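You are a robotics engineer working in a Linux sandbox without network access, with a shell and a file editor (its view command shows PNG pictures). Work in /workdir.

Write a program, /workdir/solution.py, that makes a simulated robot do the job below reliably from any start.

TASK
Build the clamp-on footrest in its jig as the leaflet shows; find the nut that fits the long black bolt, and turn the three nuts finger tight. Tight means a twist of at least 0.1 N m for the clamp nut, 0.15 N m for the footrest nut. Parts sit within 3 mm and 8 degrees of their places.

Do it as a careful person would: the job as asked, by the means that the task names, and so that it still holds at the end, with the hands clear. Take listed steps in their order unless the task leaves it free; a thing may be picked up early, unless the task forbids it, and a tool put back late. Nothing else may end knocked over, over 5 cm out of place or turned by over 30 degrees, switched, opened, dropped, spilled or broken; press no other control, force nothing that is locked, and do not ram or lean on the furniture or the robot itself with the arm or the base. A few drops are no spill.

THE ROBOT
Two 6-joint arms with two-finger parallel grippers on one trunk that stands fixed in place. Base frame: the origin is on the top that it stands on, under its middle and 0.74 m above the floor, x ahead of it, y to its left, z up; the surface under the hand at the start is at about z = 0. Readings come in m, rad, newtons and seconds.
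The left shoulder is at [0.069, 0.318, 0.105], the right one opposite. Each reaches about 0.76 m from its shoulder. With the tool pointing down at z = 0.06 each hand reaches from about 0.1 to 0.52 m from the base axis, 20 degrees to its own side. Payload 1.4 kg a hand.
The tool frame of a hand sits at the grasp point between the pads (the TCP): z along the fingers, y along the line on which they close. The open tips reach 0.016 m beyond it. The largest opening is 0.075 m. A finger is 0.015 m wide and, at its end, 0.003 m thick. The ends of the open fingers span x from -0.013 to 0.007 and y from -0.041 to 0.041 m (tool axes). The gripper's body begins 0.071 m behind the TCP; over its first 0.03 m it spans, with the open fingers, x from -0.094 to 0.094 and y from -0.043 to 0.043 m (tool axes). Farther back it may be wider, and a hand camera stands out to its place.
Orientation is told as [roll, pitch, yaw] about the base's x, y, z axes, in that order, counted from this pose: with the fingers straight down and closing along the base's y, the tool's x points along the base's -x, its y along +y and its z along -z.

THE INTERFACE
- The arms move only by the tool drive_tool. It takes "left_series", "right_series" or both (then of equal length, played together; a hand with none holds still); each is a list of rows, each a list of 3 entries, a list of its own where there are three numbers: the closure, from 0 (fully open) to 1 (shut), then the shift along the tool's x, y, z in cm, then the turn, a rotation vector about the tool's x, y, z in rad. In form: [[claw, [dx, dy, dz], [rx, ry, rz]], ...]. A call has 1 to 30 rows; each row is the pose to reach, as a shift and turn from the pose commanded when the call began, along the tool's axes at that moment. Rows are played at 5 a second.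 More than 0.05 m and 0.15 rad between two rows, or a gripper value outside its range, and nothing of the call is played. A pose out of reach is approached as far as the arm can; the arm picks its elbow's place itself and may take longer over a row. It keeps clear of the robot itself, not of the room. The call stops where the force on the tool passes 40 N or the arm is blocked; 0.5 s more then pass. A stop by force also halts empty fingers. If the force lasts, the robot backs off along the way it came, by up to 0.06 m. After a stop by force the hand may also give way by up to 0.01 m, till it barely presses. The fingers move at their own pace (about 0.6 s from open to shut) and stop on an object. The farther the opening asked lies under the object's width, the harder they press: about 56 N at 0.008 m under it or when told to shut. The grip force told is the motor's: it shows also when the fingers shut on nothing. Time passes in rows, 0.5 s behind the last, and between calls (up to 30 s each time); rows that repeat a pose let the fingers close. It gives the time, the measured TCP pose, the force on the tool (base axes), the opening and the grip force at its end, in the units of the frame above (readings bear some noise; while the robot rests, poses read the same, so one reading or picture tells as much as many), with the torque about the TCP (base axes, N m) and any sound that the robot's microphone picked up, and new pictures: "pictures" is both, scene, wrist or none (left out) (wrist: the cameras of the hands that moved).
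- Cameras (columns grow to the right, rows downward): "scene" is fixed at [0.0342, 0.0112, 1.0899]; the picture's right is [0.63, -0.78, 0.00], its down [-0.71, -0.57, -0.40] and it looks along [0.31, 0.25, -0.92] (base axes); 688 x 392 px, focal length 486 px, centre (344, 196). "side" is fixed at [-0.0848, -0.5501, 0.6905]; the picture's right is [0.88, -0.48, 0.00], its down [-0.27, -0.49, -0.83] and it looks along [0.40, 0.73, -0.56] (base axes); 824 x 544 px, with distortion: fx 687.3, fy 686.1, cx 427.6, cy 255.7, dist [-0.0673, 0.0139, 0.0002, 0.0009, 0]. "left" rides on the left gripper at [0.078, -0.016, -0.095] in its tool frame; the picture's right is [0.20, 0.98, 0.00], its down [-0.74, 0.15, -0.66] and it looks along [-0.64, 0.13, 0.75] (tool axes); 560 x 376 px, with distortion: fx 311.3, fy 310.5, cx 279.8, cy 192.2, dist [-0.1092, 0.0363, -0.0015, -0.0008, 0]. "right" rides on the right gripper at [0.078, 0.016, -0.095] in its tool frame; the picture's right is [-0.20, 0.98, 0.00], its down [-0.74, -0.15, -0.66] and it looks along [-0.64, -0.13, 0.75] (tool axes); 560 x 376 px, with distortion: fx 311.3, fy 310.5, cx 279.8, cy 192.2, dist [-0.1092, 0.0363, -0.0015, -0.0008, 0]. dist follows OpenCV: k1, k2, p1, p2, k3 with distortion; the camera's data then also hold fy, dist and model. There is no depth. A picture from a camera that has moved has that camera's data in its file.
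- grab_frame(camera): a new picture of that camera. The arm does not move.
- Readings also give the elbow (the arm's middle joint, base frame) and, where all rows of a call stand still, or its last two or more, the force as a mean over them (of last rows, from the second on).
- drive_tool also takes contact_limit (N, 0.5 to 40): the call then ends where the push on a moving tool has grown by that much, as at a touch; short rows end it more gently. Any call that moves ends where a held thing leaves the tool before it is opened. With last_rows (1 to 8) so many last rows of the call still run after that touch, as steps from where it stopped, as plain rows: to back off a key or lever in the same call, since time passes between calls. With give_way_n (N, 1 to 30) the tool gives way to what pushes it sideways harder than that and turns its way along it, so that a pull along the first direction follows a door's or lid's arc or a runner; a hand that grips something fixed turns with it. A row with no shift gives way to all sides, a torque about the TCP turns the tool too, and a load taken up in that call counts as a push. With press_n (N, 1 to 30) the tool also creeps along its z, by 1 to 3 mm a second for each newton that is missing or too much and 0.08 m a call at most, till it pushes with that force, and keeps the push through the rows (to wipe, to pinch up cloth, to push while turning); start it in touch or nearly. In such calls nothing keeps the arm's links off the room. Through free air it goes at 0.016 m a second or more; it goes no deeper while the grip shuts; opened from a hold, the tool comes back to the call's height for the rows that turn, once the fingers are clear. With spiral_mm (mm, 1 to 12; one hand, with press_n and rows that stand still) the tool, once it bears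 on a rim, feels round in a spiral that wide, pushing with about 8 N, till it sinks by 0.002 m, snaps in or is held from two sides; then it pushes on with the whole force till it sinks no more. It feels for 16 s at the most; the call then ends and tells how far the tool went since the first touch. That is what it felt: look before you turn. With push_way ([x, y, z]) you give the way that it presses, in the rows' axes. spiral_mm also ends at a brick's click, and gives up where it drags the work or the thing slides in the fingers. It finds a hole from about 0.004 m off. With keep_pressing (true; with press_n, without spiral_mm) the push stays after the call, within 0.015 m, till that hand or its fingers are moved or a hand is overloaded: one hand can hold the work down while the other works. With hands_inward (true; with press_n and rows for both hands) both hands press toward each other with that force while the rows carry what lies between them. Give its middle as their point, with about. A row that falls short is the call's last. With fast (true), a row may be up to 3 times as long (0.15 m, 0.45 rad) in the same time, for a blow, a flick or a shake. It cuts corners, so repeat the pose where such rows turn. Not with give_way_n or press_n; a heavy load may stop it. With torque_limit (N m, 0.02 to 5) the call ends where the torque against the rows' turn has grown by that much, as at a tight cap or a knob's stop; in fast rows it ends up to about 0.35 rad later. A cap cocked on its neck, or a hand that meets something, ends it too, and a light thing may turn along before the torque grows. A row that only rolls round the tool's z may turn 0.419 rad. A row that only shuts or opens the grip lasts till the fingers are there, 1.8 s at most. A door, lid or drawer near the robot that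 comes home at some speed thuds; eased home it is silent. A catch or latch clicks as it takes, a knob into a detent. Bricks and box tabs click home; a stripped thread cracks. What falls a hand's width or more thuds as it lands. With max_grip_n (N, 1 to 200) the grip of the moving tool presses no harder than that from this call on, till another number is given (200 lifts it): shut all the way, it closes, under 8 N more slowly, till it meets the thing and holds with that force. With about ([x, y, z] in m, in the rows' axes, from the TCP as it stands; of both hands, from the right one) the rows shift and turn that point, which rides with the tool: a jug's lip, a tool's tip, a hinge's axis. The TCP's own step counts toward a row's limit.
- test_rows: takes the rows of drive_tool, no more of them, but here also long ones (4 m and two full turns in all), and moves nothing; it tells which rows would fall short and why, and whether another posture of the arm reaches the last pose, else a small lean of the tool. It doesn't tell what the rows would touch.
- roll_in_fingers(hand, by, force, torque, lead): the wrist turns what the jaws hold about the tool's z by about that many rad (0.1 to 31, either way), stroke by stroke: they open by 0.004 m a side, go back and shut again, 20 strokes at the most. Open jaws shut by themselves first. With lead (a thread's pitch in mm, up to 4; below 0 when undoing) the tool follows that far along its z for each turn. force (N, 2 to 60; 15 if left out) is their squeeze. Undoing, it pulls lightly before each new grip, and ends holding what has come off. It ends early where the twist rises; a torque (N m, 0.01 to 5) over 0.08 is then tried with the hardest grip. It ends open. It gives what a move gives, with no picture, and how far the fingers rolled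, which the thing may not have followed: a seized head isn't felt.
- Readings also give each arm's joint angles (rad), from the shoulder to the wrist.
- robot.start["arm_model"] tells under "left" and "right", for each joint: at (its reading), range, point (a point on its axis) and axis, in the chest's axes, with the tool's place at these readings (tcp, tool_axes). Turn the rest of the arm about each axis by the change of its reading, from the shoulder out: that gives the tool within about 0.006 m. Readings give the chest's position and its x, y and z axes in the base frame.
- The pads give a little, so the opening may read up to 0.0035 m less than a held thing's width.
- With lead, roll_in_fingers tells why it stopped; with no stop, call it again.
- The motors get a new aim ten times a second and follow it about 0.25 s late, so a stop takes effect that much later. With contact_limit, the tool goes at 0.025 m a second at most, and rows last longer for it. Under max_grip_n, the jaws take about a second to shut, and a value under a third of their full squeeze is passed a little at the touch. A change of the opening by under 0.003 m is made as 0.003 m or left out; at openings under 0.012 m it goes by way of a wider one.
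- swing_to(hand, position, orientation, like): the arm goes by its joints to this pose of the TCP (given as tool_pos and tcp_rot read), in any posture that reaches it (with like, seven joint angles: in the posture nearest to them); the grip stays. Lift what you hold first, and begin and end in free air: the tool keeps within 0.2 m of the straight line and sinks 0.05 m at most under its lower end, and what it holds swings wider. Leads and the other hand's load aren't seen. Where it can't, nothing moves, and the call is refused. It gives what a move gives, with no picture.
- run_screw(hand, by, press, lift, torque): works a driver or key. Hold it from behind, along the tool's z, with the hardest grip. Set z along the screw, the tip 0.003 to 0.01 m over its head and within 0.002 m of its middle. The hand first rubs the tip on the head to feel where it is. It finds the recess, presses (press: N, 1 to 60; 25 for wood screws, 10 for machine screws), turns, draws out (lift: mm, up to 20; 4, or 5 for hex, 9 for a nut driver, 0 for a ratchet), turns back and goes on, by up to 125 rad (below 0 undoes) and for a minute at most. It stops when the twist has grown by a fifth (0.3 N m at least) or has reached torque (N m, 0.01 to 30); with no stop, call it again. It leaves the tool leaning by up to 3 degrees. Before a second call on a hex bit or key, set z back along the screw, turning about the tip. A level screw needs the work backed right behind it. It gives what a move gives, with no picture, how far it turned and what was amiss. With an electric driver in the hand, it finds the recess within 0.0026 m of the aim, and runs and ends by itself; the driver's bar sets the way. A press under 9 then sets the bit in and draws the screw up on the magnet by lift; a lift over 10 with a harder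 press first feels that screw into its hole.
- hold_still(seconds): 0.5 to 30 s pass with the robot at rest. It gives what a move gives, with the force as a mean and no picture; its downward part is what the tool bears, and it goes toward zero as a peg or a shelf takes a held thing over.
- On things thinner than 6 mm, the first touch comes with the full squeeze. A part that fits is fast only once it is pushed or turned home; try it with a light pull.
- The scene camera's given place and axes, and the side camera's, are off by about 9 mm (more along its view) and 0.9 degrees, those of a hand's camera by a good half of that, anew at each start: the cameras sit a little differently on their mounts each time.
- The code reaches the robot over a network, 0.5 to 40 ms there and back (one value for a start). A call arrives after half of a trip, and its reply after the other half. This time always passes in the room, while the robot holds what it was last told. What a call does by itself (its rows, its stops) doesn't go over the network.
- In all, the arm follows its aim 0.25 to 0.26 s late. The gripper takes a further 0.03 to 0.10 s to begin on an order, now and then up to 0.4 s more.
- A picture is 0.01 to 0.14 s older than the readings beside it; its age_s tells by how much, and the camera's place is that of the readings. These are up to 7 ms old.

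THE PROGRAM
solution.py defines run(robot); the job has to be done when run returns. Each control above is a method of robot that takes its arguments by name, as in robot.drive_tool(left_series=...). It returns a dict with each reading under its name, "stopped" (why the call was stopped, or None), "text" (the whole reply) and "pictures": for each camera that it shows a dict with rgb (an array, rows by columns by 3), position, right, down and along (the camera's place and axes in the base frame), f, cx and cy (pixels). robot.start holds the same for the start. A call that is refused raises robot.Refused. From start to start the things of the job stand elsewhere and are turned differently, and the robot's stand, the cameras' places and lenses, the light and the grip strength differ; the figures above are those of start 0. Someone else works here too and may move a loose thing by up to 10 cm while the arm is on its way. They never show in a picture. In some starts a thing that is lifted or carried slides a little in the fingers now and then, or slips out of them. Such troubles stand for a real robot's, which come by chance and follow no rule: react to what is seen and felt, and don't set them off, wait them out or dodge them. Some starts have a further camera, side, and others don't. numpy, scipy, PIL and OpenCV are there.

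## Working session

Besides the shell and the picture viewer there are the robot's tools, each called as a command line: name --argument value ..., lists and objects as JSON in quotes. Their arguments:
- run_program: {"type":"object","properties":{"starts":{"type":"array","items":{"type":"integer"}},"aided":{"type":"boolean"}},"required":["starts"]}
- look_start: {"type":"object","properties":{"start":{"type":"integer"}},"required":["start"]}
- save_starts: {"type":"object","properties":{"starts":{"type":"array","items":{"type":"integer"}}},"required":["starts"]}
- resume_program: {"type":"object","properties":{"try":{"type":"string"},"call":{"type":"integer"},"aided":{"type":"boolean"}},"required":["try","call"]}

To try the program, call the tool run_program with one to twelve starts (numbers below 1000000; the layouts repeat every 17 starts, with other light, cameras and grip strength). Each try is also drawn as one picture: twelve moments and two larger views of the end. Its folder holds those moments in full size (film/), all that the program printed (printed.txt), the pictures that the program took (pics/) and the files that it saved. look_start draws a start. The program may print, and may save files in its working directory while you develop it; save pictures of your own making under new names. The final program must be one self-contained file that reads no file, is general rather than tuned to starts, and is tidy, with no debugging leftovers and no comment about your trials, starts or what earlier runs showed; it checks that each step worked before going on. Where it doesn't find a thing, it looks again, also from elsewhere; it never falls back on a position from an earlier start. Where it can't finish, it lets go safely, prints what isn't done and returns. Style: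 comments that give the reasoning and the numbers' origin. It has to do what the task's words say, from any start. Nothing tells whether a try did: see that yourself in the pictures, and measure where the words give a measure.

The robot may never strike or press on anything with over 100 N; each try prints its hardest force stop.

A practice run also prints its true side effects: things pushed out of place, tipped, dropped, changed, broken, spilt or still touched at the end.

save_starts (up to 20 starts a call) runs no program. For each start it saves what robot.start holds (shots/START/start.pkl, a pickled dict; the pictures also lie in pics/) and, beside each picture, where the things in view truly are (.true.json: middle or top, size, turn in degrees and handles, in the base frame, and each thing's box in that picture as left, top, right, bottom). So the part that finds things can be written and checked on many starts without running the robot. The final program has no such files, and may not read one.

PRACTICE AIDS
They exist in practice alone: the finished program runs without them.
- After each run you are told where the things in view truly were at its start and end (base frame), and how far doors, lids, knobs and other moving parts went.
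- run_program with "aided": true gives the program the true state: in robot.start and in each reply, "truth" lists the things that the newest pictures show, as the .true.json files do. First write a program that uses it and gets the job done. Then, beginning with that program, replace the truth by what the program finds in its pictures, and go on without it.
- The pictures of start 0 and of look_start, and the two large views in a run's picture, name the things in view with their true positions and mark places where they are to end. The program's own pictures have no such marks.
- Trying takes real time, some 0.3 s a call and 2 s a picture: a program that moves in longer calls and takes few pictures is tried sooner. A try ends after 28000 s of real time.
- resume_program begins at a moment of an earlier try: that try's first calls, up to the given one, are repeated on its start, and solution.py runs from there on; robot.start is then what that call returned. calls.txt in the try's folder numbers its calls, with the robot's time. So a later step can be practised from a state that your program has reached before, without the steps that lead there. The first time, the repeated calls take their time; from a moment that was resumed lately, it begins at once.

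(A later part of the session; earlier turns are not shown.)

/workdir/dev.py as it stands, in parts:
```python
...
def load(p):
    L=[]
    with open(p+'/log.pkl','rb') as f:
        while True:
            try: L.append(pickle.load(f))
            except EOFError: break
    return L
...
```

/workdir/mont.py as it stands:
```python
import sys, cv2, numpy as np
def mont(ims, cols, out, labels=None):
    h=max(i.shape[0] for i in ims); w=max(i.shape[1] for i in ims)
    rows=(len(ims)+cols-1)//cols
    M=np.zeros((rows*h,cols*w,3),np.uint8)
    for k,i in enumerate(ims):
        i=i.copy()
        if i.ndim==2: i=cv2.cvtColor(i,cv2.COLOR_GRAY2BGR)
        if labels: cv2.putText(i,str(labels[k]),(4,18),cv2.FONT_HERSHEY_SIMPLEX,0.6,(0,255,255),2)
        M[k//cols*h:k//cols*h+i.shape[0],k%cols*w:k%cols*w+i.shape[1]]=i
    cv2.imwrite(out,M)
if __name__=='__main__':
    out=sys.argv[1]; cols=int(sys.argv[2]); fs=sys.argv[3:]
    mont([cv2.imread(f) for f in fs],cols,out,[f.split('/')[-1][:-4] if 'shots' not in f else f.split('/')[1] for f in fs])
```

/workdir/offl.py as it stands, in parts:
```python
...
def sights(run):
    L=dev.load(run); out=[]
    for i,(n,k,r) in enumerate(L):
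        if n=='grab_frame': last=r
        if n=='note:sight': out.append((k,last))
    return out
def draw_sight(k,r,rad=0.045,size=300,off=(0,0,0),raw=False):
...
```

```bash
cd /workdir; cat src/j_work.py
```

```text
# ---------------------------------------------------------------------------------- handling parts

RIVALS = ("washer", *SILVER_NUTS)       # round and grey: these are told apart by comparing them
LEAST_SCORE = 0.33                      # parts score 0.4 to 0.9 from near, and clutter up to 0.3
LIFT = np.array([0, 5, 20, 35]) * MM    # the way up from the table that has to be free


class Workshop:
    """The two hands, what they know of the table, and how they find, take and put down parts."""

    def __init__(self, robot):
        self.robot = robot
        self.hands = [Hand(robot, side) for side in ("left", "right")]
        self.hand = self.hands[0]       # the one that builds
        self.bench = Bench(self.hands)
        self.jig = None
        self.seated = []        # the parts in the jig
        self.spurned = []       # poses of the tool at which a grasp has failed
        self.last_seen = {}     # for each kind that has gone missing, where it was
        self.bare = None        # points of the table with nothing near

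    def park(self, hand):
        """Fold the arm up over its base, turned to its own side."""
        self.bench.travel(hand, np.array([0.5 if hand.side == "left" else -0.5, -0.3, 1.75, 1.2, PI / 2, 0]), opening=OPEN)

    def use(self, hand):
        """Get the other arm out of the way, and calibrate this one on the jig if it is not yet."""
        self.park(self.hands[hand is self.hands[0]])
        if not hand.calibrated:
            views = jig_views(self.bench, hand, self.jig.T, 10)
            calibrate(hand, views, self.jig.T, True)
            hand.table = table_tone(views, self.jig.T)

    def set_up(self):
        """Find the jig, calibrate the building hand on it, and look over the table."""
        bench, hand = self.bench, self.hand
        self.park(self.hands[1])
        guess = jig_guesses([View(self.robot.grab_frame(camera="scene")["pictures"]["scene"])])[0]
        views = jig_views(bench, hand, guess, 10)
        T, _ = calibrate(hand, views, guess, False)
        self.jig = Thing("jig", T, JIG)
        bench.things.append(self.jig)
        hand.table = table_tone(views, T)
        views += survey(bench, hand, T[:3, 3], 0.42, views)
        chart = Chart(bench, views, T[:3, 3], 0.45)
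        leaflets = [thing for thing, score in chart.peaks("leaflet", np.eye(4), np.arange(-0.24, 0.25, 0.03), 6)
                    if thing.T[0, 3] > 0.33 and score > 0.3]
        bench.leaflets = leaflets or bench.leaflets
        bench.things += find(chart, [*GRIPS, "clamp nut", "oversize nut", "undersize nut"], self.known())
        self.bare = chart.bare()

    def known(self):
        return self.bench.fixed + self.bench.leaflets + self.bench.things

    def loose(self, kind):
        return [thing for thing in self.bench.things if thing.kind == kind and thing not in self.seated]

    def near(self, point, radius=0.1):
        return [thing for thing in self.bench.things if norm((thing.centre - point)[:2]) < radius + thing.shape.radius]

    def lose(self, thing):
        self.last_seen[thing.kind] = thing.centre * (1, 1, 0)
        for things in (self.bench.things, self.seated):
            if thing in things:
                things.remove(thing)

    def close_views(self, hand, point, count):
        return views_from(self.bench, hand, self.bench.postures_to_see(hand, point, count, self.bench.floor))

    def seek(self, kind):
        """A loose thing of this kind. If none is known, look round where it was, wider and wider."""
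        centre, views = self.last_seen.get(kind, self.jig.T[:3, 3]), []
        for radius in (0.14, 0.28, 0.6):
            if not self.loose(kind):
                views += self.close_views(self.hand, centre, 2)
                views += survey(self.bench, self.hand, centre, radius, views)
                self.bench.things += find(Chart(self.bench, views, centre, radius + 0.04), [kind], self.known())
                note("seek", kind, radius, len(views), [(t.centre.round(3), round(t.score, 2)) for t in self.loose(kind)])
        if not self.loose(kind):
            raise Trouble(f"no {kind} is to be seen")
        return self.loose(kind)[0]

    def inspect(self, hand, thing):
        """Look at a loose thing from near, and measure its pose. Raises Trouble if it is not there."""
        views = self.close_views(hand, thing.centre, 3)
        others = [other for other in self.near(thing.centre) if other is not thing]
        level = pose(thing.centre * (1, 1, 0)) @ about("z", yaw_of(thing.T))
        tries = [Thing(kind, level @ up(REST.get(kind, 0))) for kind in (RIVALS if thing.kind in RIVALS else [thing.kind])]
        if thing.kind in PROPPED:
            axes = np.arange(0, 2 * PI, PI / 4) if thing.kind == "washer" else (0, PI)
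            tries += [Thing(thing.kind, level @ pose((0, 0, 0.007), 0.45 * np.array([np.cos(a), np.sin(a), 0])))
                      for a in axes]
        scores = [refine(attempt, views, 7 * MM, others) for attempt in tries]
        best = tries[np.argmax(scores)]
        note("inspect", thing.kind, np.round(scores, 2), best.kind, mm(best.T[:3, 3]), tilt_of(best.T).round(2))
        if max(scores) < LEAST_SCORE:
            self.lose(thing)
            raise Trouble(f"the {thing.kind} is not where it was")
        wanted, thing.kind, thing.shape = thing.kind, best.kind, best.shape
        doubt = [0.002] * 3 + [0.1] * 3 if best.kind in PROPPED else [0.002, 0.002, 0, 0, 0, 0.1]
        (thing.T,), _ = measure(views, [best], [doubt])
        if thing.kind != wanted:
            raise Trouble(f"what looked like the {wanted} is the {thing.kind}")
        if thing.kind in BLOCKS and not self.loose(BLOCKS[thing.kind]):
            block = Thing(BLOCKS[thing.kind], pose(level[:3, 3]) @ about("z", yaw_of(self.jig.T) + PI / 2))
            block.T, score = scan(block, views, square(thing.shape.radius + block.shape.radius, 1 * MM),
                                  others=[thing, *others])
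            note(block.kind, round(score, 2), mm((inv(self.jig.T) @ block.T)[:2, 3]))
            if score > 0.2:
                self.bench.things.append(block)

    def take(self, hand, thing, T, grip, width, lift=0.035):
        """Take a thing, which is at the pose T (its own or a twin of that), and lift it."""
        bench, opening = self.bench, width + 2 * GAP
        top = apply(T, thing.shape.corners)[:, 2].max() - (T @ grip)[2, 3] + TIP
        over = hand.solve(up(np.linspace(top + 0.018, 0.02, 8)) @ T @ grip)
        good = (hand.arm.room(over) > 0.03) & (bench.clearance(hand, over, opening) > 0.003)
        hand.grip(opening)
        bench.travel(hand, over[good.argmax() if good.any() else -1])
        # From here the camera shows how the fingers stand to it, whatever the arm's errors are.
        view, thing.T = hand.look_close(), T
        others = self.near(thing.centre)
        thing.T, score = scan(thing, [view], square(5 * MM, 0.5 * MM), others=others)
        note(" over", round(score, 2), mm((thing.T - T)[:3, 3]))
        if score < LEAST_SCORE - 0.08:
            raise Trouble(f"the {thing.kind} has moved")
        thing.T, _ = locate(thing, [view], [1 * MM, 1 * MM, 0, 0, 0, 0.03], (2, 2), others)
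        grasp = thing.T @ grip
        try:
            hand.glide(up(0.008) @ grasp)
            hand.settle(up(0.008) @ grasp, 1 * MM, tries=2)
            hand.glide(grasp, 2 * MM)
            hand.settle(grasp, 0.8 * MM, tries=2, free=False)
            note(" at", mm((hand.tool - grasp)[:3, 3]))
            if hand.tool[2, 3] > grasp[2, 3] + 3 * MM:
                raise Trouble(f"something is in the fingers' way at the {thing.kind}")
            hand.grip(0, SQUEEZE.get(thing.kind, 200))
            if not max(width - 4 * MM, 0) < hand.width < width + 2.5 * MM:
                raise Trouble(f"the fingers missed the {thing.kind} {hand.width}")
        except Trouble:
            self.spurned.append(grasp)
            self.let_go(hand, opening)
            raise
        self.lose(thing)
        hand.held, hand.held_width = Thing(thing.kind, inv(hand.tool) @ thing.T), hand.width
        hand.held.T[1, 3] = inv(grip)[1, 3]         # closing has drawn it to the middle
        hand.rise(lift)
        self.sight(hand, at_jig=False)

    def sight(self, hand, onto=None, at_jig=True):
        """Measure the held part in the fingers and, at the jig, the tool against that and what it goes onto.

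        Returns the arm's error: what a pose has to be multiplied by, for the tool to get there.
        """
        held, tool = hand.held, hand.tool
        if hand.width < hand.held_width - 3 * MM:
            raise Trouble(f"the {held.kind} has slipped out")
        view, part, pads = hand.look_close(), Thing(held.kind, tool @ held.T), tool @ up(0.008)
        targets = [onto] if onto else []
        anchors = [thing for thing in [self.jig, *self.seated] if at_jig and thing is not onto]
        # It may have slid or swung between the pads. Along the line of sight only its size tells how far.
        ray = pads[:3, 3] - view.T[:3, 3]
        across = np.cross(ray, tool[:3, 1])
        shifts = grid(np.arange(-10, 10.1, 0.5), np.arange(-1, 1.1, 0.5)) @ [across / norm(across), tool[:3, 1]] * MM
        swings = inv(part.T) @ pads @ about("y", np.arange(-0.3, 0.31, 0.025)) @ inv(pads) @ part.T
        still = scan(part, [view], shifts[norm(shifts, axis=1) < 1.1 * MM], others=anchors + targets)[1]
        slid, score = scan(part, [view], shifts, swings, anchors + targets)
        doubt = np.array([0.8 * MM, 0.3 * MM, 0.8 * MM, 0.01, 0.015, 0.015])
        if score > still + 0.08:
            part.T, doubt = slid, 4 * doubt
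        poses, (camera,) = measure([view], [part, *targets],
                                   [doubt * (1 if at_jig else 2)] + [[0.3 * MM] * 2 + [0] + [0.005] * 3] * len(targets),
                                   anchors, (5, 4, 3, 2, 2), part, [pads] + [thing.T for thing in targets])
        before = held.T
        part.T, held.T = poses[0], inv(tool) @ poses[0]
        if onto:
            onto.T = poses[1]
        error = view.T @ inv(camera)
        note(" sight %.2f %.2f %.2f" % (still, score, scan(part, [view], np.zeros((1, 3)), others=anchors + targets)[1]), mm((held.T - before)[:3, 3]), mm(turn_of(held.T @ inv(before))), "arm", mm((error @ part.T - part.T)[:3, 3]))
        self.robot.note("sight", view=view.T, camera=camera, part=(part.kind, part.T), things=[(t.kind, t.T) for t in anchors + targets], mount=hand.mount())
        return error

    def let_go(self, hand, opening, height=0.035):
        hand.grip(opening)
        hand.held = None
        hand.rise(height)

    def free_places(self, hand, kind):
        """Poses on the bare table at which a part may be put down, place by place, the handiest first."""
        spots = np.c_[self.bare, np.full(len(self.bare), 0.005)]
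        room = SHAPES[kind].radius + 0.025
        for thing in self.known():
            spots = spots[thing.shape.distance(apply(inv(thing.T), spots), room + 0.01) > room]
        reach = [norm(spots[:, :2] - other.arm.base, axis=1) for other in (hand, self.hand)]
        cost = sum((r - 0.28) ** 2 for r in reach) + 0.1 * norm(spots - self.jig.T[:3, 3], axis=1) ** 2
        for _ in range(min(len(spots), 8)):
            spot = spots[cost.argmin()]
            cost[norm(spots - spot, axis=1) < 0.05] += 1
            yield pose(spot * (1, 1, 0)) @ about("z", np.arange(0, 2 * PI, PI / 12)) @ up(ON_TABLE.get(kind, 0))

    def put_down(self, hand, T):
        """Put the held part on the table, at this pose."""
        self.bench.travel(hand, hand.solve(up(0.025) @ T @ inv(hand.held.T)))
        self.sight(hand, at_jig=False)
        hand.glide(up(0.006) @ T @ inv(hand.held.T))
        hand.glide(up(-0.001) @ T @ inv(hand.held.T), 2 * MM, free=False)
        thing = Thing(hand.held.kind, pose((hand.tool @ hand.held.T - T)[:3, 3] * (1, 1, 0)) @ T)
        self.let_go(hand, hand.width + 2 * GAP, apply(T, thing.shape.corners)[:, 2].max() - hand.tool[2, 3] + 0.035)
        self.bench.things.insert(0, thing)

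    def put_aside(self, hand):
        """Put the held part down wherever that can be done."""
        for poses in self.free_places(hand, hand.held.kind):
            plan = plan_grip(self.bench, hand, (inv(hand.held.T)[None], [hand.width], np.zeros(1)), [raised(poses, LIFT)])
            if plan:
                return self.put_down(hand, poses[plan[3][0]])
        raise Trouble(f"there is no place to put the {hand.held.kind} down")

    def bring(self, thing, ways):
        """Put a thing that cannot be taken straight to its seat where it can; with the other hand if need be."""
        for hand in (self.hand, self.hands[self.hand is self.hands[0]]):
            here = thing.T @ twins(thing.kind)
            if hand is not self.hand:
                self.use(hand)
                self.inspect(hand, thing)
                here = thing.T @ twins(thing.kind)
            if not plan_grip(self.bench, hand, grips(thing.kind), [raised(here, LIFT)], self.spurned):
                continue
            for poses in self.free_places(hand, thing.kind):
                plans = [plan_grip(self.bench, self.hand, grips(thing.kind), [raised(T @ twins(thing.kind), LIFT), ways])
                         for T in poses[:len(poses) // len(twins(thing.kind))]]
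                costs = np.tile([plan[0] if plan else np.inf for plan in plans], len(twins(thing.kind)))
                poses = poses[costs < costs.min() + 0.4]
                plan = len(poses) and plan_grip(self.bench, hand, grips(thing.kind),
                                                [raised(here, LIFT), raised(poses, LIFT)], self.spurned)
                if plan:
                    _, grip, width, (i, k) = plan
                    note("bring", hand.side, thing.kind, "%.2f pitch %.1f" % (plan[0], -np.arctan2(-grip[2, 0], -grip[2, 2])), mm(poses[k][:3, 3]))
                    self.take(hand, thing, here[i], grip, width)
                    self.put_down(hand, poses[k])
                    return self.use(self.hand)
        raise Trouble(f"the {thing.kind} is out of reach")
```

```bash
cd /workdir; cat src/k_job.py; cat offl.py
```

```text
# ---------------------------------------------------------------------------------- the job

class Step:
    """A part's seat in the jig (y and z in mm, turn in degrees), what it goes onto, and the heights
    (mm, of its origin in the jig) at which it meets the top of that and has to be lined up."""

    def __init__(self, kind, y, z, yaw, *stops):
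        self.kind, self.stops = kind, stops
        self.seat = pose((0, y * MM, z * MM)) @ about("z", np.radians(yaw))
        self.thing = None       # the part, once it is in


LEG_TOP, BOLT_TOP = 72.3, 151.5
# Nuts: the thread's pitch, how far they slide onto its tip, and the twist to stop at, which is twice
# what is asked: the torque's reading errs by up to 0.1 N m, and the pads give way at about 0.5 N m.
THREADS = {"clamp nut": (1.25 * MM, 3.1 * MM, 0.2), "footrest nut": (1.75 * MM, 4.4 * MM, 0.3)}


def leaflet_steps():
    return [Step("bolt", POST_Y, 46.5, 0, (54, None)),
            Step("U-bolt", U_Y, 11.3, 90, (31, None)),
            Step("tube", U_Y, 33.9, 0, (LEG_TOP + 8, "U-bolt")),
            Step("saddle", U_Y, 42, 90, (LEG_TOP, "U-bolt")),
            Step("bracket", 1, 56, -90, (BOLT_TOP, "bolt"), (LEG_TOP, "U-bolt")),
            Step("clamp nut", U_Y - LEG, 62, 0, (LEG_TOP, "U-bolt")),
            Step("clamp nut", U_Y + LEG, 62, 0, (LEG_TOP, "U-bolt")),
            Step("rubber", POST_Y, 61.5, 0, (BOLT_TOP, "bolt")),
            Step("washer", POST_Y, 133.5, 0, (BOLT_TOP, "bolt")),
            Step("footrest nut", POST_Y, 136.5, 0, (BOLT_TOP, "bolt"))]


class Job(Workshop):

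    def __init__(self, robot):
        super().__init__(robot)
        self.steps = leaflet_steps()

    def part(self, kind):
        return next((thing for thing in self.seated if thing.kind == kind), None)

    def ways(self, step):
        """The ways into its seat, one for each turn that a part may have there."""
        seats = self.jig.T @ step.seat @ twins(step.kind)
        entry = step.stops[0][0] * MM - step.seat[2, 3]
        if step.kind not in THREADS:
            return raised(seats, np.r_[0, np.linspace(5 * MM, entry + 0.012, 5)])
        # A nut may have any turn, and there has to be room to start it by a sixth of a turn.
        seats = self.jig.T @ step.seat @ about("z", np.arange(0, 2 * PI, PI / 12)) @ up(entry - THREADS[step.kind][1])
        return seats[:, None] @ np.concatenate([up([0, 0.005, 0.016]), about("z", [-PI / 6, -PI / 3])])

    def install(self, step):
        """Take a part from the table to its seat; a nut only onto the tip of its thread."""
        hand, bench, kind = self.hand, self.bench, step.kind
        ways = self.ways(step)
        for _ in range(3):
            thing = self.seek(kind)
            self.inspect(hand, thing)
            here = thing.T @ twins(kind)
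            plan = plan_grip(bench, hand, grips(kind), [raised(here, LIFT), ways], self.spurned)
            if plan and plan[0] < 2.5:
                break
            try:
                self.bring(thing, ways)
            except Trouble:
                if not plan or hand.held:
                    raise
                break
        cost, grip, width, (i, k) = plan
        note(kind, "plan %.2f pitch %.1f" % (cost, -np.arctan2(-grip[2, 0], -grip[2, 2])), mm(grip[:3, 3]))
        self.take(hand, thing, here[i], grip, width)
        seat = ways[k, 0]
        hover = step.stops[0][0] * MM + 0.012 - seat[2, 3]
        bench.travel(hand, hand.solve(up(hover) @ seat @ inv(hand.held.T)))
        for height, onto in step.stops:
            error = self.enter(seat, height * MM, self.part(onto), THREADS[kind][1] if kind in THREADS else 6 * MM)
        if kind in THREADS:
            return self.start_nut(step, error)
        self.lower(error @ seat @ inv(hand.held.T))
        error = self.sight(hand)
        step.thing = Thing(kind, inv(error) @ hand.tool @ hand.held.T)
        note(" down", mm((inv(seat) @ step.thing.T)[:3, 3]), mm(turn_of(inv(seat) @ step.thing.T)), hand.reply["left_force"])
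        self.let_go(hand, hand.width + 2 * GAP, hover + 0.04)
        bench.things.append(step.thing)
        self.seated.append(step.thing)
        self.check(step)

    def lined_up(self, seat, height, onto):
        """The pose in which a part, with its origin at this height, is in line with the top of what it goes onto."""
        T = up(height - seat[2, 3]) @ seat
        if onto is None:
            return T
        meant = self.jig.T @ next(step.seat for step in self.steps if step.thing is onto)
        top = onto.T @ up(onto.shape.corners[:, 2].max())
        turn = 0 if onto.kind == "bolt" or self.part("bracket") else wrap(yaw_of(onto.T) - yaw_of(meant), PI)
        return pose(top[:3, 3] * (1, 1, 0)) @ about("z", turn) @ pose(-meant[:3, 3] * (1, 1, 0)) @ T

    def enter(self, seat, height, onto, depth):
        """Line the held part up just over this height, and lower it by the depth past there."""
        hand = self.hand

        def tool_for(gap):
            return error @ self.lined_up(seat, height + gap, onto) @ inv(hand.held.T)

        error = self.sight(hand, onto)
        for attempt in range(3):
            # The joints stick and slip, so that a millimetre is about as near as they get.
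            for gap, within in ((9, 2.5), (3, 0.7), (3, 0.9), (3, 1.1), (3, 1.4)):
                miss = (tool_for(gap * MM) @ hand.held.T - hand.tool @ hand.held.T)[:3, 3]
                if norm(miss * (1, 1, 0.3)) > within * MM and (gap < 5 or norm(miss[:2]) > within * MM):
                    hand.settle(tool_for(gap * MM), 0.6 * within * MM, hand.held.T[:3, 3], 3)
                    error = self.sight(hand, onto)
                    note("  miss", mm((tool_for(gap * MM) @ hand.held.T - hand.tool @ hand.held.T)[:3, 3]))
            if self.lower(tool_for(-depth), min(3 * MM, depth - 1.3 * MM)):
                return error
            error = self.sight(hand, onto)
            hand.rise(0.008)
        raise Trouble(f"the {hand.held.kind} does not go in")

    def lower(self, T, within=1.5 * MM):
        """Lower the tool to T and press lightly; where the part catches, work it round in small circles.

        The arm gives by about 1.5 mm a newton, so the way is gone in pieces, to press with 10 N at most.
        """
        hand, start = self.hand, self.hand.tool
        off = inv(start) @ T
        pieces = int(norm(off[:3, 3]) / 0.014) + 1
        for k in range(1, pieces + 1):
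            goal = moved(start, np.r_[off[:3, 3], turn_of(off)] * k / pieces)
            slack = within if k == pieces else 4 * MM
            hand.glide(up(-1.5 * MM * (k == pieces)) @ goal, 2 * MM, free=False)
            for radius in (0, 1 * MM, 2 * MM, 3 * MM, None):
                if hand.tool[2, 3] < goal[2, 3] + slack:
                    break
                note("  caught", mm((hand.tool - goal)[:3, 3]), radius, hand.reply["left_force"])
                if radius is None:
                    return False
                press = max(hand.tool[2, 3] - 5 * MM, goal[2, 3] - 3 * MM) - goal[2, 3]
                a = np.linspace(0, 4 * PI, 21)
                circles = np.c_[np.outer(radius * np.sin(a / 4) ** 0.5, (1, 1)) * np.c_[np.cos(a), np.sin(a)], 0 * a + press]
                hand.follow(hand.solve(pose(circles[:-1]) @ goal)[::1 if radius else 8], free=False)
                hand.glide(up(-1.5 * MM * (k == pieces)) @ goal, 2 * MM, free=False)
        return True

    def check(self, step):
        """Look at the jig from a few sides, and measure what is in it."""
        views = self.close_views(self.hand, step.thing.centre, 3)
        poses, _ = measure(views, self.seated, [[0.001] * 3 + [0.02] * 3] * len(self.seated), [self.jig], (6, 4, 3, 2, 2))
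        for thing, T in zip(self.seated, poses):
            thing.T = T
        note(" seated", *["%s %.2f %s%d" % (s.kind[:3], scan(s.thing, views, square(1 * MM, 0.5 * MM), others=[self.jig, *self.seated])[1], mm((inv(self.jig.T @ s.seat) @ s.thing.T)[:3, 3]), np.degrees(tilt_of(s.thing.T))) for s in self.steps if s.thing])

    def start_nut(self, step, error):
        """Give the held nut its first turn, pressing it lightly onto the thread."""
        hand = self.hand
        nut = hand.tool @ hand.held.T
        axis = pose(nut[:3, 3]) @ about("z", yaw_of(nut))
        path = hand.solve(up(-2 * MM) @ axis @ about("z", -np.arange(1, 19) * PI / 27) @ inv(hand.held.T))
        free = (hand.arm.room(path) > 0.02) & (self.bench.clearance(hand, path, hand.width + 2 * GAP) > 0)
        path = path[np.cumprod(free).astype(bool)]
        if len(path):
            hand.follow(path, free=False)
        T = inv(error) @ hand.tool @ hand.held.T
        height = (inv(error) @ nut)[2, 3] - THREADS[step.kind][0] * len(path) / 54
        note(" nut on", mm(inv(self.jig.T) @ inv(error) @ nut[:, 3]), len(path))
        step.thing = Thing(step.kind, pose((*(inv(error) @ nut)[:2, 3], height)) @ about("z", yaw_of(T)))
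        self.let_go(hand, hand.width + 2 * GAP, 0.03)
        self.bench.things.append(step.thing)
        self.seated.append(step.thing)
        self.check(step)

    def strokes(self, step):
        """The grip with which a nut can be turned farthest at a time, its width, and the turns from and to."""
        hand, nut = self.hand, step.thing
        yaws, lowest = np.arange(0, 2 * PI, PI / 36), (self.jig.T @ step.seat)[2, 3]
        poses = up([min(lowest - nut.T[2, 3], 0), 0, 0.014])[:, None] @ pose(nut.T[:3, 3]) @ about("z", yaws)
        best = -np.inf,
        for grip, width, cost in zip(*grips(step.kind)):
            q = hand.solve(poses @ grip)
            free = (hand.arm.room(q) > 0.06).all(0)
            for level in q:
                free[free] = self.bench.clearance(hand, level[free], width + 2 * GAP, skip=[nut]) > 1 * MM
            runs, count = ndimage.label(np.tile(free, 2))
            for run in range(1, count + 1):
                first, last = np.flatnonzero(runs == run)[[0, -1]] * PI / 36
                merit = min(last - first, PI + 0.1) - 4 * cost
                if merit > best[0] and last - first > PI / 3 + 0.15:
                    trim = max(last - first - PI - 0.1, 0) / 2
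                    best = merit, grip, width, last - trim, first + trim
        if len(best) == 1:
            raise Trouble(f"there is no room to turn the {step.kind}")
        note(" strokes pitch %.1f" % -np.arctan2(-best[1][2, 0], -best[1][2, 2]), np.round(best[3:], 2))
        return best[1:]

    def turn_nut(self, step, most):
        """Turn a nut down by up to so many radians. Returns how far it went, and whether it is tight."""
        hand, nut = self.hand, step.thing
        pitch, _, twist = THREADS[step.kind]
        grip, width, high, low = self.strokes(step)
        opening, turned, tight, error = width + 2 * GAP, 0, False, None

        def tool_for(yaw, rise=0):
            return pose(nut.T[:3, 3] + np.outer(rise, (0, 0, 1))) @ about("z", yaw) @ grip

        while turned < most - 0.05 and not tight:
            start = high - (high - yaw_of(nut.T)) % (PI / 3)        # the fingers meet two flats
            hand.grip(opening)
            if error is None:
                self.bench.travel(hand, hand.solve(tool_for(start, 0.014)[0]))
                view = hand.look_close()
                _, (camera,) = measure([view], [], [], [self.jig, *self.seated])
                error = view.T @ inv(camera)
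                hand.glide(error @ tool_for(start)[0], 3 * MM)
            else:
                now = start - (start - end) % (2 * PI)
                hand.follow(hand.solve(error @ tool_for(np.linspace(now, start, int((start - now) / 0.12) + 2)[1:])))
            hand.settle(error @ tool_for(start)[0], 1.2 * MM, tries=2)
            hand.grip(0)
            if hand.width < width - 4 * MM:
                raise Trouble(f"the {step.kind} is not on its thread")
            w0 = hand.width
            yaws = np.linspace(start, max(low, start - most + turned), 30)
            yaws = np.linspace(start, yaws[-1], int((start - yaws[-1]) / 0.1) + 2)[1:]
            try:
                hand.follow(hand.solve(error @ tool_for(yaws, (yaws - start) * pitch / (2 * PI) - 0.5 * MM)),
                            free=False, torque_limit=twist)
            except Stopped as stop:
                note(stop)
                tight = True
            end = start - wrap(start - yaw_of(inv(error) @ hand.tool @ inv(grip)) - 2) - 2
            turned += start - end
            nut.T = pose(nut.T[:3, 3] - (0, 0, (start - end) * pitch / (2 * PI))) @ about("z", end)
            note("  T %.2f z%.1f w%.1f/%.1f m%.2f" % (start - end, nut.T[2, 3] * 1000, w0 * 1000, hand.width * 1000, hand.reply["left_moment"][2]), end="")
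        self.let_go(hand, opening, 0.03)
        note("")
        return turned, tight

    def tighten(self, steps):
        """Run nuts down to their seats, and then tighten them by turns, so that the clamp stays level."""
        for step in steps:
            pitch = THREADS[step.kind][0]
            self.turn_nut(step, 2 * PI * (step.thing.T[2, 3] - (self.jig.T @ step.seat)[2, 3]) / pitch - PI)
            self.check(step)
        done = 0
        for step in steps * 12:
            turned, tight = self.turn_nut(step, 2 * PI)
            done = done + 1 if tight and turned < 0.5 else int(tight)
            if done >= 2:
                return self.check(step)
        raise Trouble(f"the {step.kind} does not get tight")

    def recover(self):
        """Get the hands empty and into free air."""
        for hand in self.hands:
            if hand.held and hand.width < hand.held_width - 3 * MM:
                self.last_seen[hand.held.kind] = hand.tool[:3, 3] * (1, 1, 0)
                hand.held = None
            if hand.held:
                hand.rise(0.11 if norm((hand.tool - self.jig.T)[:2, 3]) < 0.1 else 0.02)
                self.put_aside(hand)

    def attempt(self, action, *arguments):
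        for _ in range(5):
            try:
                return action(*arguments)
            except Trouble as trouble:
                note("TROUBLE", trouble)
                last = trouble
                self.recover()
        raise last

    def do(self, i):
        step = self.steps[i]
        self.attempt(self.install, step)
        self.bench.floor = 0.09         # with the bolt in its place, the rubber is the tallest loose part
        if step.kind in THREADS and all(other.thing for other in self.steps if other.kind == step.kind):
            self.attempt(self.tighten, [other for other in self.steps if other.kind == step.kind])
# offline replay helpers
from lib import *
import lib,dev,json,pickle,glob,time,sys
from mont import mont
np.set_printoptions(precision=2,suppress=True,linewidth=200)
def truth(layout):
    seen={}
    for c in ['scene','side','left','right']:
        for t in json.load(open(f'/workdir/shots/{layout%17}/pics/000_{c}.true.json'))['things']: seen[(t['name'],tuple(t['centre']))]=t
    N={'clamp u-bolt':'U-bolt','long black footrest bolt':'bolt','crash bar tube':'tube','clamp saddle':'saddle','footrest bracket':'bracket','footrest rubber':'rubber','footrest washer':'washer','clamp nut':'clamp nut','footrest nut':'footrest nut'}
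    out=[(N[t['name']],np.array(t['centre']),t['yaw'],t['tilt']) for t in seen.values() if t['name'] in N]
    u=[o[1] for o in out if o[0]=='U-bolt'][0]
    out+=[('oversize nut',np.array([u[0]+.08,u[1]-.28,.008]),-50,0),('undersize nut',np.array([u[0]+.08,u[1]-.34,.007]),-70,0)]
    return out,np.array([u[0]+.115,u[1]-.152,0])
class Fake:
    def __init__(s,start): s.start=start
    def grab_frame(s,camera): return s.next
def replay(run):
    """views of the survey runs, calibrated"""
    L=dev.load(run); R=Fake(L[0][2]); hs=[Hand(R,s) for s in('left','right')]; B=Bench(hs); h=hs[0]; V=[]; jig=None
    for n,k,r in L[1:]:
        if 'left_joint angles' in r:
            for g in hs: g.read(r)
        if n=='grab_frame':
            R.next=r
            if k['camera']=='left': V.append(h.look())
            elif k['camera']=='scene': scene=View(r['pictures']['scene'])
        if n=='note:jigviews':
            jig,found=calibrate(h,V,k['G'],False)
            for v in V: v.T=h.tool_at(v.q,v.play)@h.mount()
    return B,h,V,jig,scene
def bgr(rgb,gam=0.7): return np.clip(255*(rgb[...,::-1]/255.)**gam,0,255).astype(np.uint8)
def overlay(view,things,sc=1,crop=None,col=(0,0,255),gam=0.7):
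    im=cv2.resize(bgr(view.rgb,gam),None,fx=sc,fy=sc,interpolation=cv2.INTER_CUBIC); U=[]
    for t in things:
        _,uv,_=view.edges(t.shape,inv(view.T)@t.T); U.append(uv)
        for p in (uv+.5)*sc-.5: cv2.circle(im,(int(round(p[0]*8)),int(round(p[1]*8))),6,col,-1,cv2.LINE_AA,3)
    if crop: x0,y0,x1,y1=[int(v*sc) for v in crop]; im=im[max(y0,0):y1,max(x0,0):x1]
    return im
def zoom(view,things,centre,r,size=240,**k):
    m=view.project(np.array([centre]))[0]; rp=r*view.focal[0]/norm(view.T[:3,3]-centre)
    im=overlay(view,things,size/2/rp,(m[0]-rp,m[1]-rp,m[0]+rp,m[1]+rp),**k)
    return im[:size,:size] if im.size else np.zeros((size,size,3),np.uint8)
def fast(run):
    """like replay, with the stored calibration"""
    L=dev.load(run); R=Fake(L[0][2]); hs=[Hand(R,s) for s in('left','right')]; B=Bench(hs); h=hs[0]; V=[]
    h.calibration,jig=pickle.load(open(run+'/cal.pkl','rb')); h.calibrated=True
    for n,k,r in L[1:]:
        if 'left_joint angles' in r:
            for g in hs: g.read(r)
        if n=='grab_frame' and k['camera']=='left': R.next=r; V.append(h.look())
    return B,h,V,jig
def true_things(run,jig):
    T,J=truth(int(run.split('start')[1])); G=jig@inv(pose(J)); out=[]
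    for k,c,yaw,tilt in T:
        sh=SHAPES[k]; P=G@pose(c)@about('z',np.radians(yaw+(90 if k=='tube' else 0)))@pose(-sh.centre); t=Thing(k,P); t.tilt=tilt; out.append(t)
    return out
RUNS=sorted(glob.glob('/workdir/runs/00[67]_start*'))
def sights(run):
    L=dev.load(run); out=[]
    for i,(n,k,r) in enumerate(L):
        if n=='grab_frame': last=r
        if n=='note:sight': out.append((k,last))
    return out
def draw_sight(k,r,rad=0.045,size=300,off=(0,0,0),raw=False):
    v=View(next(iter(r['pictures'].values()))); v.T=k['camera']
    part=Thing(k['part'][0],k['camera']@inv(k['view'])@k['part'][1]); oth=[Thing(a,T,JIG if a=='jig' else None) for a,T in k['things']]
    c=part.T[:3,3]+off; m=v.project(c[None])[0]; rp=rad*v.focal[0]/norm(v.T[:3,3]-c); sc=size/2/rp
    im=cv2.resize(bgr(v.rgb),None,fx=sc,fy=sc,interpolation=cv2.INTER_CUBIC); al=[part]+oth
    for t in [] if raw else al:
        _,uv,_=v.edges(t.shape,inv(v.T)@t.T,[(o.shape,inv(v.T)@o.T) for o in al if o is not t])
        for p in (uv+.5)*sc-.5: cv2.circle(im,(int(round(p[0]*8)),int(round(p[1]*8))),6,(0,0,255) if t is part else (0,255,0),-1,cv2.LINE_AA,3)
    im=cv2.copyMakeBorder(im,size,size,size,size,cv2.BORDER_CONSTANT); x,y=((m-rp)*sc).astype(int)+size
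    return im[max(y,0):y+size,max(x,0):x+size]
```

```bash
cd /workdir; grep -n "" runs/012_start8/notes.txt | sed -n '/checkpoint 7/,$p' | cut -c1-220 | head -90; ls runs; ls runs/012_start8
```

```text
137:checkpoint 7 call 633
138:inspect rubber [0.81] rubber [464.2,381.2,-0.9] 0.0
139:rubber plan 0.09 pitch -0.4 [-4.0,0.0,35.7]
140: over 0.78 [-1.5,-1.0,0.0]
141: at [0.2,0.1,-1.3]
142: sight 0.33 0.54 0.51 [0.0,1.8,-2.3] [-21.8,94.9,15.2] arm [0.0,0.0,-0.0]
143: sight 0.53 0.54 0.51 [0.2,-0.0,0.2] [-0.3,0.3,0.4] arm [0.8,0.2,0.4]
144: sight 0.57 0.58 0.48 [0.1,0.0,-0.2] [-1.8,1.9,2.0] arm [0.5,0.3,1.2]
145:  miss [0.1,-0.6,-0.9]
146: sight 0.51 0.52 0.51 [-0.1,0.0,-0.2] [-0.7,-0.8,0.8] arm [0.9,0.5,0.6]
147:  miss [0.1,0.3,-0.5]
148:  caught [3.4,-2.5,10.1] 0 [1.9, -1.6, 5.6]
149:  caught [4.6,-3.3,9.9] 0.001 [1.6, -2.0, 5.2]
150:  caught [5.8,-4.0,9.7] 0.002 [-0.2, 0.5, 8.1]
151:  caught [5.1,-3.1,10.3] 0.003 [2.6, -1.3, 6.6]
152:  caught [7.3,-4.3,9.5] None [0.2, -0.2, 8.7]
153: sight 0.53 0.53 0.47 [0.1,-0.0,0.1] [1.2,0.5,-1.6] arm [-0.6,0.9,-0.3]
154: sight 0.52 0.52 0.47 [0.1,0.0,-0.1] [-0.9,1.3,0.9] arm [0.5,-0.2,0.0]
155:  miss [1.5,-0.5,0.7]
156: sight 0.53 0.53 0.44 [-0.1,-0.0,0.0] [-0.7,-0.2,0.9] arm [-0.6,-0.0,0.6]
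157:  miss [-1.5,0.5,-0.5]
158: sight 0.53 0.53 0.50 [-0.2,-0.0,0.2] [-0.2,-2.0,0.3] arm [1.0,0.3,1.2]
159:  miss [0.8,0.7,0.1]
160:  caught [5.5,-3.4,9.0] 0 [0.0, -1.0, 5.6]
161:  caught [6.3,-4.0,9.0] 0.001 [-0.2, -0.5, 9.0]
162:  caught [6.9,-3.9,8.9] 0.002 [-0.4, -0.4, 6.5]
163:  caught [4.0,-2.9,9.2] 0.003 [0.8, -1.8, 4.8]
164:  caught [8.0,-4.9,9.0] None [1.4, -1.1, 8.4]
165: sight 0.57 0.57 0.53 [0.2,-0.0,0.0] [1.7,1.1,-2.5] arm [-0.5,-0.0,0.0]
166: sight 0.54 0.54 0.50 [0.0,0.0,-0.1] [-1.0,1.3,1.0] arm [0.5,0.3,0.8]
167:  miss [0.1,0.2,2.1]
168: sight 0.54 0.54 0.50 [-0.1,0.0,-0.1] [-1.1,0.4,1.4] arm [-0.4,0.2,1.1]
169:  miss [-2.0,-0.2,0.1]
170: sight 0.55 0.55 0.51 [0.1,0.0,-0.1] [-0.9,-0.4,1.0] arm [1.6,0.2,0.6]
171:  miss [3.0,0.6,-0.8]
172: sight 0.53 0.53 0.46 [0.0,0.0,0.1] [-0.7,-0.1,0.9] arm [-0.3,0.1,0.5]
173:  miss [-2.9,0.4,-0.7]
174: sight 0.53 0.53 0.51 [0.1,0.0,0.0] [-0.2,2.6,0.1] arm [0.2,0.5,1.3]
175:  miss [0.0,-0.0,0.3]
176:  caught [3.1,-2.3,8.8] 0 [1.8, -1.2, 6.5]
177:  caught [6.4,-4.6,8.9] 0.001 [1.5, -0.3, 7.8]
178:  caught [6.5,-4.6,8.7] 0.002 [0.3, -0.3, 6.2]
179:  caught [7.9,-4.6,8.9] 0.003 [1.2, -1.1, 8.5]
180:  caught [7.5,-4.8,8.9] None [0.2, -1.3, 6.7]
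181: sight 0.57 0.57 0.47 [0.0,-0.0,-0.1] [0.6,-1.0,-0.9] arm [-0.6,0.8,-0.2]
182:TROUBLE the rubber does not go in
183: sight 0.41 0.46 0.37 [-0.2,-0.0,0.6] [0.1,2.6,-0.2] arm [0.0,0.0,-0.0]
184:inspect rubber [0.77] rubber [138.5,41.9,-0.1] 0.0
185:rubber plan 0.09 pitch -0.4 [-4.0,0.0,35.7]
186: over 0.75 [-1.5,-0.5,0.0]
187: at [-0.2,-0.6,-0.1]
188: sight 0.24 0.46 0.38 [-0.3,-2.1,-3.7] [11.9,86.6,0.4] arm [0.0,-0.0,-0.0]
189: sight 0.47 0.47 0.49 [-0.0,-0.1,0.1] [2.1,-0.7,-2.3] arm [-0.6,0.5,1.1]
190: sight 0.50 0.50 0.47 [0.2,0.0,0.1] [0.8,4.6,-0.8] arm [-0.4,0.3,0.6]
191:  miss [-0.3,-1.7,0.5]
192: sight 0.45 0.45 0.42 [-0.0,-0.0,-0.2] [1.3,1.2,-1.5] arm [-0.5,0.0,0.4]
193:  miss [-0.9,0.3,-0.9]
194: sight 0.47 0.47 0.46 [0.1,-0.0,0.0] [1.5,2.5,-1.7] arm [-0.2,-0.0,0.8]
195:  miss [0.6,-0.2,0.8]
196:  caught [1.7,-0.9,8.9] 0 [1.9, -2.6, 4.6]
197:  caught [6.0,-3.7,8.9] 0.001 [0.1, 0.0, 7.4]
198:  caught [3.1,-2.2,8.8] 0.002 [2.7, -2.0, 4.6]
199:  caught [6.8,-3.9,8.7] 0.003 [1.4, -0.8, 7.9]
200:  caught [5.7,-4.5,8.8] None [2.1, -1.9, 5.4]
201: sight 0.48 0.51 0.48 [-0.0,-0.0,0.0] [0.6,3.1,-0.7] arm [-0.6,0.0,-0.3]
202: sight 0.50 0.50 0.52 [0.1,-0.0,-0.1] [0.2,4.7,-0.2] arm [0.0,0.4,0.6]
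203:  miss [1.1,0.8,0.8]
204: sight 0.48 0.48 0.39 [0.1,0.0,-0.2] [-1.4,4.6,2.0] arm [0.3,0.8,0.9]
205:  miss [0.6,0.5,0.2]
206:  caught [2.2,-0.7,8.9] 0 [1.7, -1.9, 4.5]
207:  caught [6.8,-4.6,9.0] 0.001 [0.5, -1.1, 8.4]
208:  caught [7.8,-4.3,9.0] 0.002 [0.8, -0.7, 7.0]
209:  caught [9.0,-3.9,8.9] 0.003 [0.4, -1.3, 8.1]
210:  caught [7.2,-4.6,9.0] None [2.2, -1.5, 7.7]
211: sight 0.39 0.46 0.35 [0.2,-0.1,-0.1] [3.1,0.4,-3.7] arm [-0.4,0.3,-0.1]
212: sight 0.46 0.48 0.42 [-0.1,-0.0,-0.1] [1.2,-0.0,-1.5] arm [-0.0,-0.1,0.4]
213:  miss [0.1,-1.0,0.3]
214: sight 0.42 0.45 0.38 [0.1,-0.0,-0.1] [1.7,0.1,-2.2] arm [-0.3,0.4,0.3]
215:  miss [-0.2,0.2,-0.2]
216:  caught [3.7,-1.8,9.7] 0 [1.6, -0.6, 5.3]
217:  caught [7.8,-3.9,9.6] 0.001 [-0.5, -0.6, 5.9]
218:  caught [8.0,-4.2,9.8] 0.002 [1.2, -1.2, 6.8]
219:  caught [3.8,-2.1,9.5] 0.003 [2.1, -2.8, 5.3]
220:  caught [2.8,-2.3,9.7] None [2.5, -1.0, 5.6]
221: sight 0.45 0.49 0.42 [0.1,-0.1,-0.1] [3.0,-0.5,-3.5] arm [-0.5,0.1,0.2]
222:TROUBLE the rubber does not go in
223: sight 0.46 0.48 0.46 [-0.4,0.2,0.3] [1.5,-17.7,-1.0] arm [-0.0,0.0,-0.0]
224:inspect rubber [0.75] rubber [140.6,37.9,0.2] 0.0
225:rubber plan 0.09 pitch -0.4 [-4.0,0.0,35.7]
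226: over 0.73 [-1.5,0.0,0.0]
002_start2
003_start2
004_start2
005_start2
006_start0
006_start15
007_start1
007_start10
007_start12
007_start13
007_start16
007_start5
007_start6
007_start9
008_start8
009_start8
010_start8
011_start8
012_start8
calls.txt
film
film.png
log.pkl
notes.txt
pics
printed.txt
s0.ck
s1.ck
s2.ck
s3.ck
s4.ck
s5.ck
s6.ck
s7.ck
s8.ck
solution.py
```

```bash
cd /workdir; cat > t5.py <<'E'
from offl import *
S=[(k,r) for k,r in sights('runs/012_start8') if k['part'][0]=='rubber']
print(len(S))
ims=[draw_sight(k,r,0.06,300,off=(0,0,0.02)) for k,r in S[:4]]+[draw_sight(k,r,0.06,300,off=(0,0,0.02),raw=True) for k,r in S[:4]]
cv2.imwrite('v/a.png',np.vstack([np.hstack(ims[:4]),np.hstack(ims[4:])]))
E
python3 t5.py
```

```text
62
```

View /workdir/v/a.png

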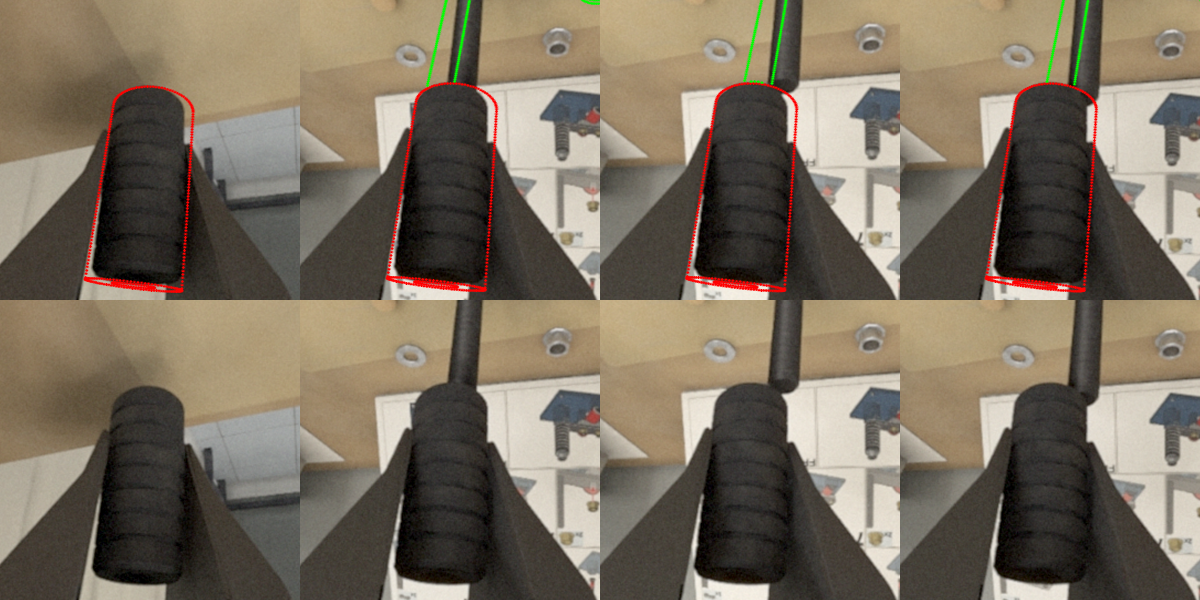

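```bash
cd /workdir; python3 - <<'E'
import json
seen={}
for c in ['scene','side','left','right']:
    for t in json.load(open(f'/workdir/shots/8/pics/000_{c}.true.json'))['things']: seen[(t['name'],tuple(t['centre']))]=t
for t in seen.values(): print({k:v for k,v in t.items() if k!='box'})
E
grep -n "seated" runs/012_start8/notes.txt | cut -c1-330; cat > t5.py <<'E'
from offl import *
L=dev.load('runs/012_start8')
for n,k,r in L:
    if n=='drive_tool' and 633<r['_n']<670: print(r['_n'],k['left_series'][-1][0],round(r['left_width'],4),r['left_grip_force'],k.get('max_grip_n'))
E
python3 t5.py | head -20
```

```text
{'name': 'clamp u-bolt', 'centre': [0.233, 0.285, 0.033], 'size': [0.046, 0.008, 0.061], 'yaw': -90.0, 'tilt': 0, 'foot_top_z': [0.003, 0.064]}
{'name': 'long black footrest bolt', 'centre': [0.2, 0.35, 0.053], 'size': [0.019, 0.022, 0.105], 'yaw': -104.0, 'tilt': 0, 'foot_top_z': [0.0, 0.105]}
{'name': 'crash bar tube', 'centre': [0.462, 0.234, 0.014], 'size': [0.028, 0.11, 0.028], 'yaw': -175.0, 'tilt': 0, 'foot_top_z': [0.0, 0.028]}
{'name': 'clamp saddle', 'centre': [0.323, 0.368, 0.007], 'size': [0.058, 0.022, 0.014], 'yaw': 6.0, 'tilt': 0, 'foot_top_z': [0.0, 0.014]}
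{'name': 'footrest bracket', 'centre': [0.229, 0.13, 0.013], 'size': [0.121, 0.03, 0.006], 'yaw': -99.0, 'tilt': 0, 'foot_top_z': [0.01, 0.016]}
{'name': 'footrest rubber', 'centre': [0.465, 0.381, 0.036], 'size': [0.034, 0.034, 0.072], 'yaw': 129.0, 'tilt': 0, 'foot_top_z': [0.0, 0.072]}
{'name': 'footrest washer', 'centre': [0.475, -0.014, 0.002], 'size': [0.032, 0.032, 0.003], 'yaw': -97.0, 'tilt': 0, 'foot_top_z': [0.0, 0.003]}
{'name': 'clamp nut', 'centre': [0.269, 0.236, 0.006], 'size': [0.018, 0.018, 0.011], 'yaw': -27.0, 'tilt': 0, 'foot_top_z': [0.0, 0.011]}
{'name': 'clamp nut', 'centre': [0.258, -0.056, 0.006], 'size': [0.018, 0.018, 0.011], 'yaw': 112.0, 'tilt': 0, 'foot_top_z': [0.0, 0.011]}
{'name': 'footrest nut', 'centre': [0.482, 0.13, 0.007], 'size': [0.026, 0.026, 0.014], 'yaw': -38.0, 'tilt': 0, 'foot_top_z': [0.0, 0.014]}
{'name': 'large bezel', 'centre': [0.343, -0.285, 0.007], 'size': [0.058, 0.058, 0.014], 'yaw': -90.0, 'tilt': 0, 'foot_top_z': [0.0, 0.014]}
{'name': 'small bezel', 'centre': [0.338, -0.203, 0.007], 'size': [0.048, 0.048, 0.014], 'yaw': -90.0, 'tilt': 0, 'foot_top_z': [0.0, 0.014]}
{'name': 'speedometer', 'centre': [0.25, -0.29, 0.013], 'size': [0.055, 0.059, 0.026], 'yaw': -90.0, 'tilt': 0, 'foot_top_z': [0.0, 0.026]}
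{'name': 'fuel gauge', 'centre': [0.25, -0.211, 0.013], 'size': [0.045, 0.049, 0.026], 'yaw': -90.0, 'tilt': 0, 'foot_top_z': [0.0, 0.026]}
{'name': 'warning bulb', 'centre': [0.223, -0.366, 0.016], 'size': [0.012, 0.012, 0.024], 'yaw': -90.0, 'tilt': 0, 'foot_top_z': [0.004, 0.028]}
{'name': 'leaflet', 'centre': [0.607, -0.455, 0.133], 'size': [0.42, 0.193, 0.265], 'yaw': -90.0, 'tilt': 0, 'foot_top_z': [0.0, 0.265]}
18: seated bol 0.64 [0.8,0.3,0.4]0
30: seated bol 0.69 [0.2,0.2,0.8]0 U-b 0.49 [-0.6,-0.3,-0.5]0
45: seated bol 0.69 [0.0,-0.1,1.2]1 U-b 0.50 [-0.5,0.4,-0.5]0 tub 0.76 [1.1,-0.0,0.4]1
59: seated bol 0.59 [0.4,-0.3,0.8]1 U-b 0.31 [-0.4,0.4,-0.5]0 tub 0.62 [1.8,-0.3,0.3]1 sad 0.65 [-0.0,0.1,0.9]1
79: seated bol 0.59 [0.4,-0.5,0.3]0 U-b 0.47 [-0.5,0.2,-0.5]0 tub 0.68 [2.3,-0.6,-0.4]1 sad 0.75 [-0.4,-0.4,0.1]1 bra 0.66 [0.6,0.6,-0.3]0
102: seated bol 0.53 [0.1,-0.6,0.4]0 U-b 0.57 [-0.4,0.5,-0.5]0 tub 0.68 [2.3,-0.6,-0.1]1 sad 0.74 [-0.4,-0.2,-0.0]1 bra 0.69 [0.4,0.5,-0.2]0 cla 0.64 [-0.1,-0.0,6.8]0
117: seated bol 0.11 [0.4,-1.4,0.3]1 U-b 0.02 [-0.6,0.4,-0.5]0 tub 0.67 [2.0,0.7,-0.1]1 sad 0.53 [0.6,0.5,-0.4]1 bra 0.62 [0.3,-0.1,-0.2]0 cla 0.42 [0.3,-0.7,6.1]0 cla 0.52 [0.1,0.7,5.9]0
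120: seated bol 0.27 [0.5,-2.3,0.8]1 U-b 0.01 [-0.5,0.4,-0.5]0 tub 0.63 [2.4,0.5,0.1]1 sad 0.20 [0.3,0.4,-0.6]0 bra 0.53 [-0.5,1.4,0.3]0 cla 0.32 [1.4,-0.8,-0.2]0 cla 0.35 [1.3,0.6,5.2]0
123: seated bol 0.51 [0.2,-2.1,0.8]2 U-b -1.00 [-0.6,0.3,-0.5]0 tub 0.66 [2.4,0.6,-0.1]0 sad 0.62 [0.3,-0.4,-0.2]0 bra 0.63 [-0.3,0.8,-0.5]0 cla 0.49 [0.3,-0.8,0.3]0 cla 0.56 [0.6,-0.3,1.0]0
136: seated bol 0.37 [0.7,-3.1,0.6]3 U-b 0.38 [-0.2,0.3,-0.4]0 tub 0.66 [2.4,0.3,0.3]0 sad 0.54 [0.0,-0.5,-0.4]0 bra 0.69 [-0.3,0.3,-0.4]0 cla 0.32 [-0.4,-1.6,-2.2]0 cla 0.50 [0.4,-0.2,-1.5]0
327: seated bol 0.12 [-0.3,-5.0,0.4]5 U-b 0.38 [-0.3,-0.1,-0.3]0 tub 0.72 [2.0,-0.2,-0.5]0 sad 0.62 [-0.2,-0.4,-0.6]0 bra 0.53 [0.5,0.3,-0.3]0 cla 0.27 [-0.1,-1.2,-2.3]0 cla 0.44 [0.1,0.6,-0.9]0 rub 0.12 [6.8,-13.7,18.4]3
634 0.6946666666666667 0.0232 0.0 None
636 0.6946666666666667 0.0232 0.1 None
638 0.6946666666666667 0.0232 0.1 None
639 0.6946666666666667 0.0232 0.0 None
641 0.4133333333333332 0.0443 0.0 200
642 0.4133333333333332 0.0443 0.0 None
644 0.4133333333333332 0.0443 0.0 None
645 0.4133333333333332 0.0443 0.1 None
646 0.4133333333333332 0.0443 0.0 None
647 1.0 0.0305 22.7 25
648 1.0 0.0305 22.9 None
650 1.0 0.0305 21.5 None
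651 1.0 0.0305 21.8 None
653 1.0 0.0305 21.6 None
654 1.0 0.0305 21.7 None
656 1.0 0.0305 21.7 None
657 1.0 0.0305 21.7 None
659 1.0 0.0305 21.5 None
660 1.0 0.0305 22.4 None
661 1.0 0.0305 21.9 None
```

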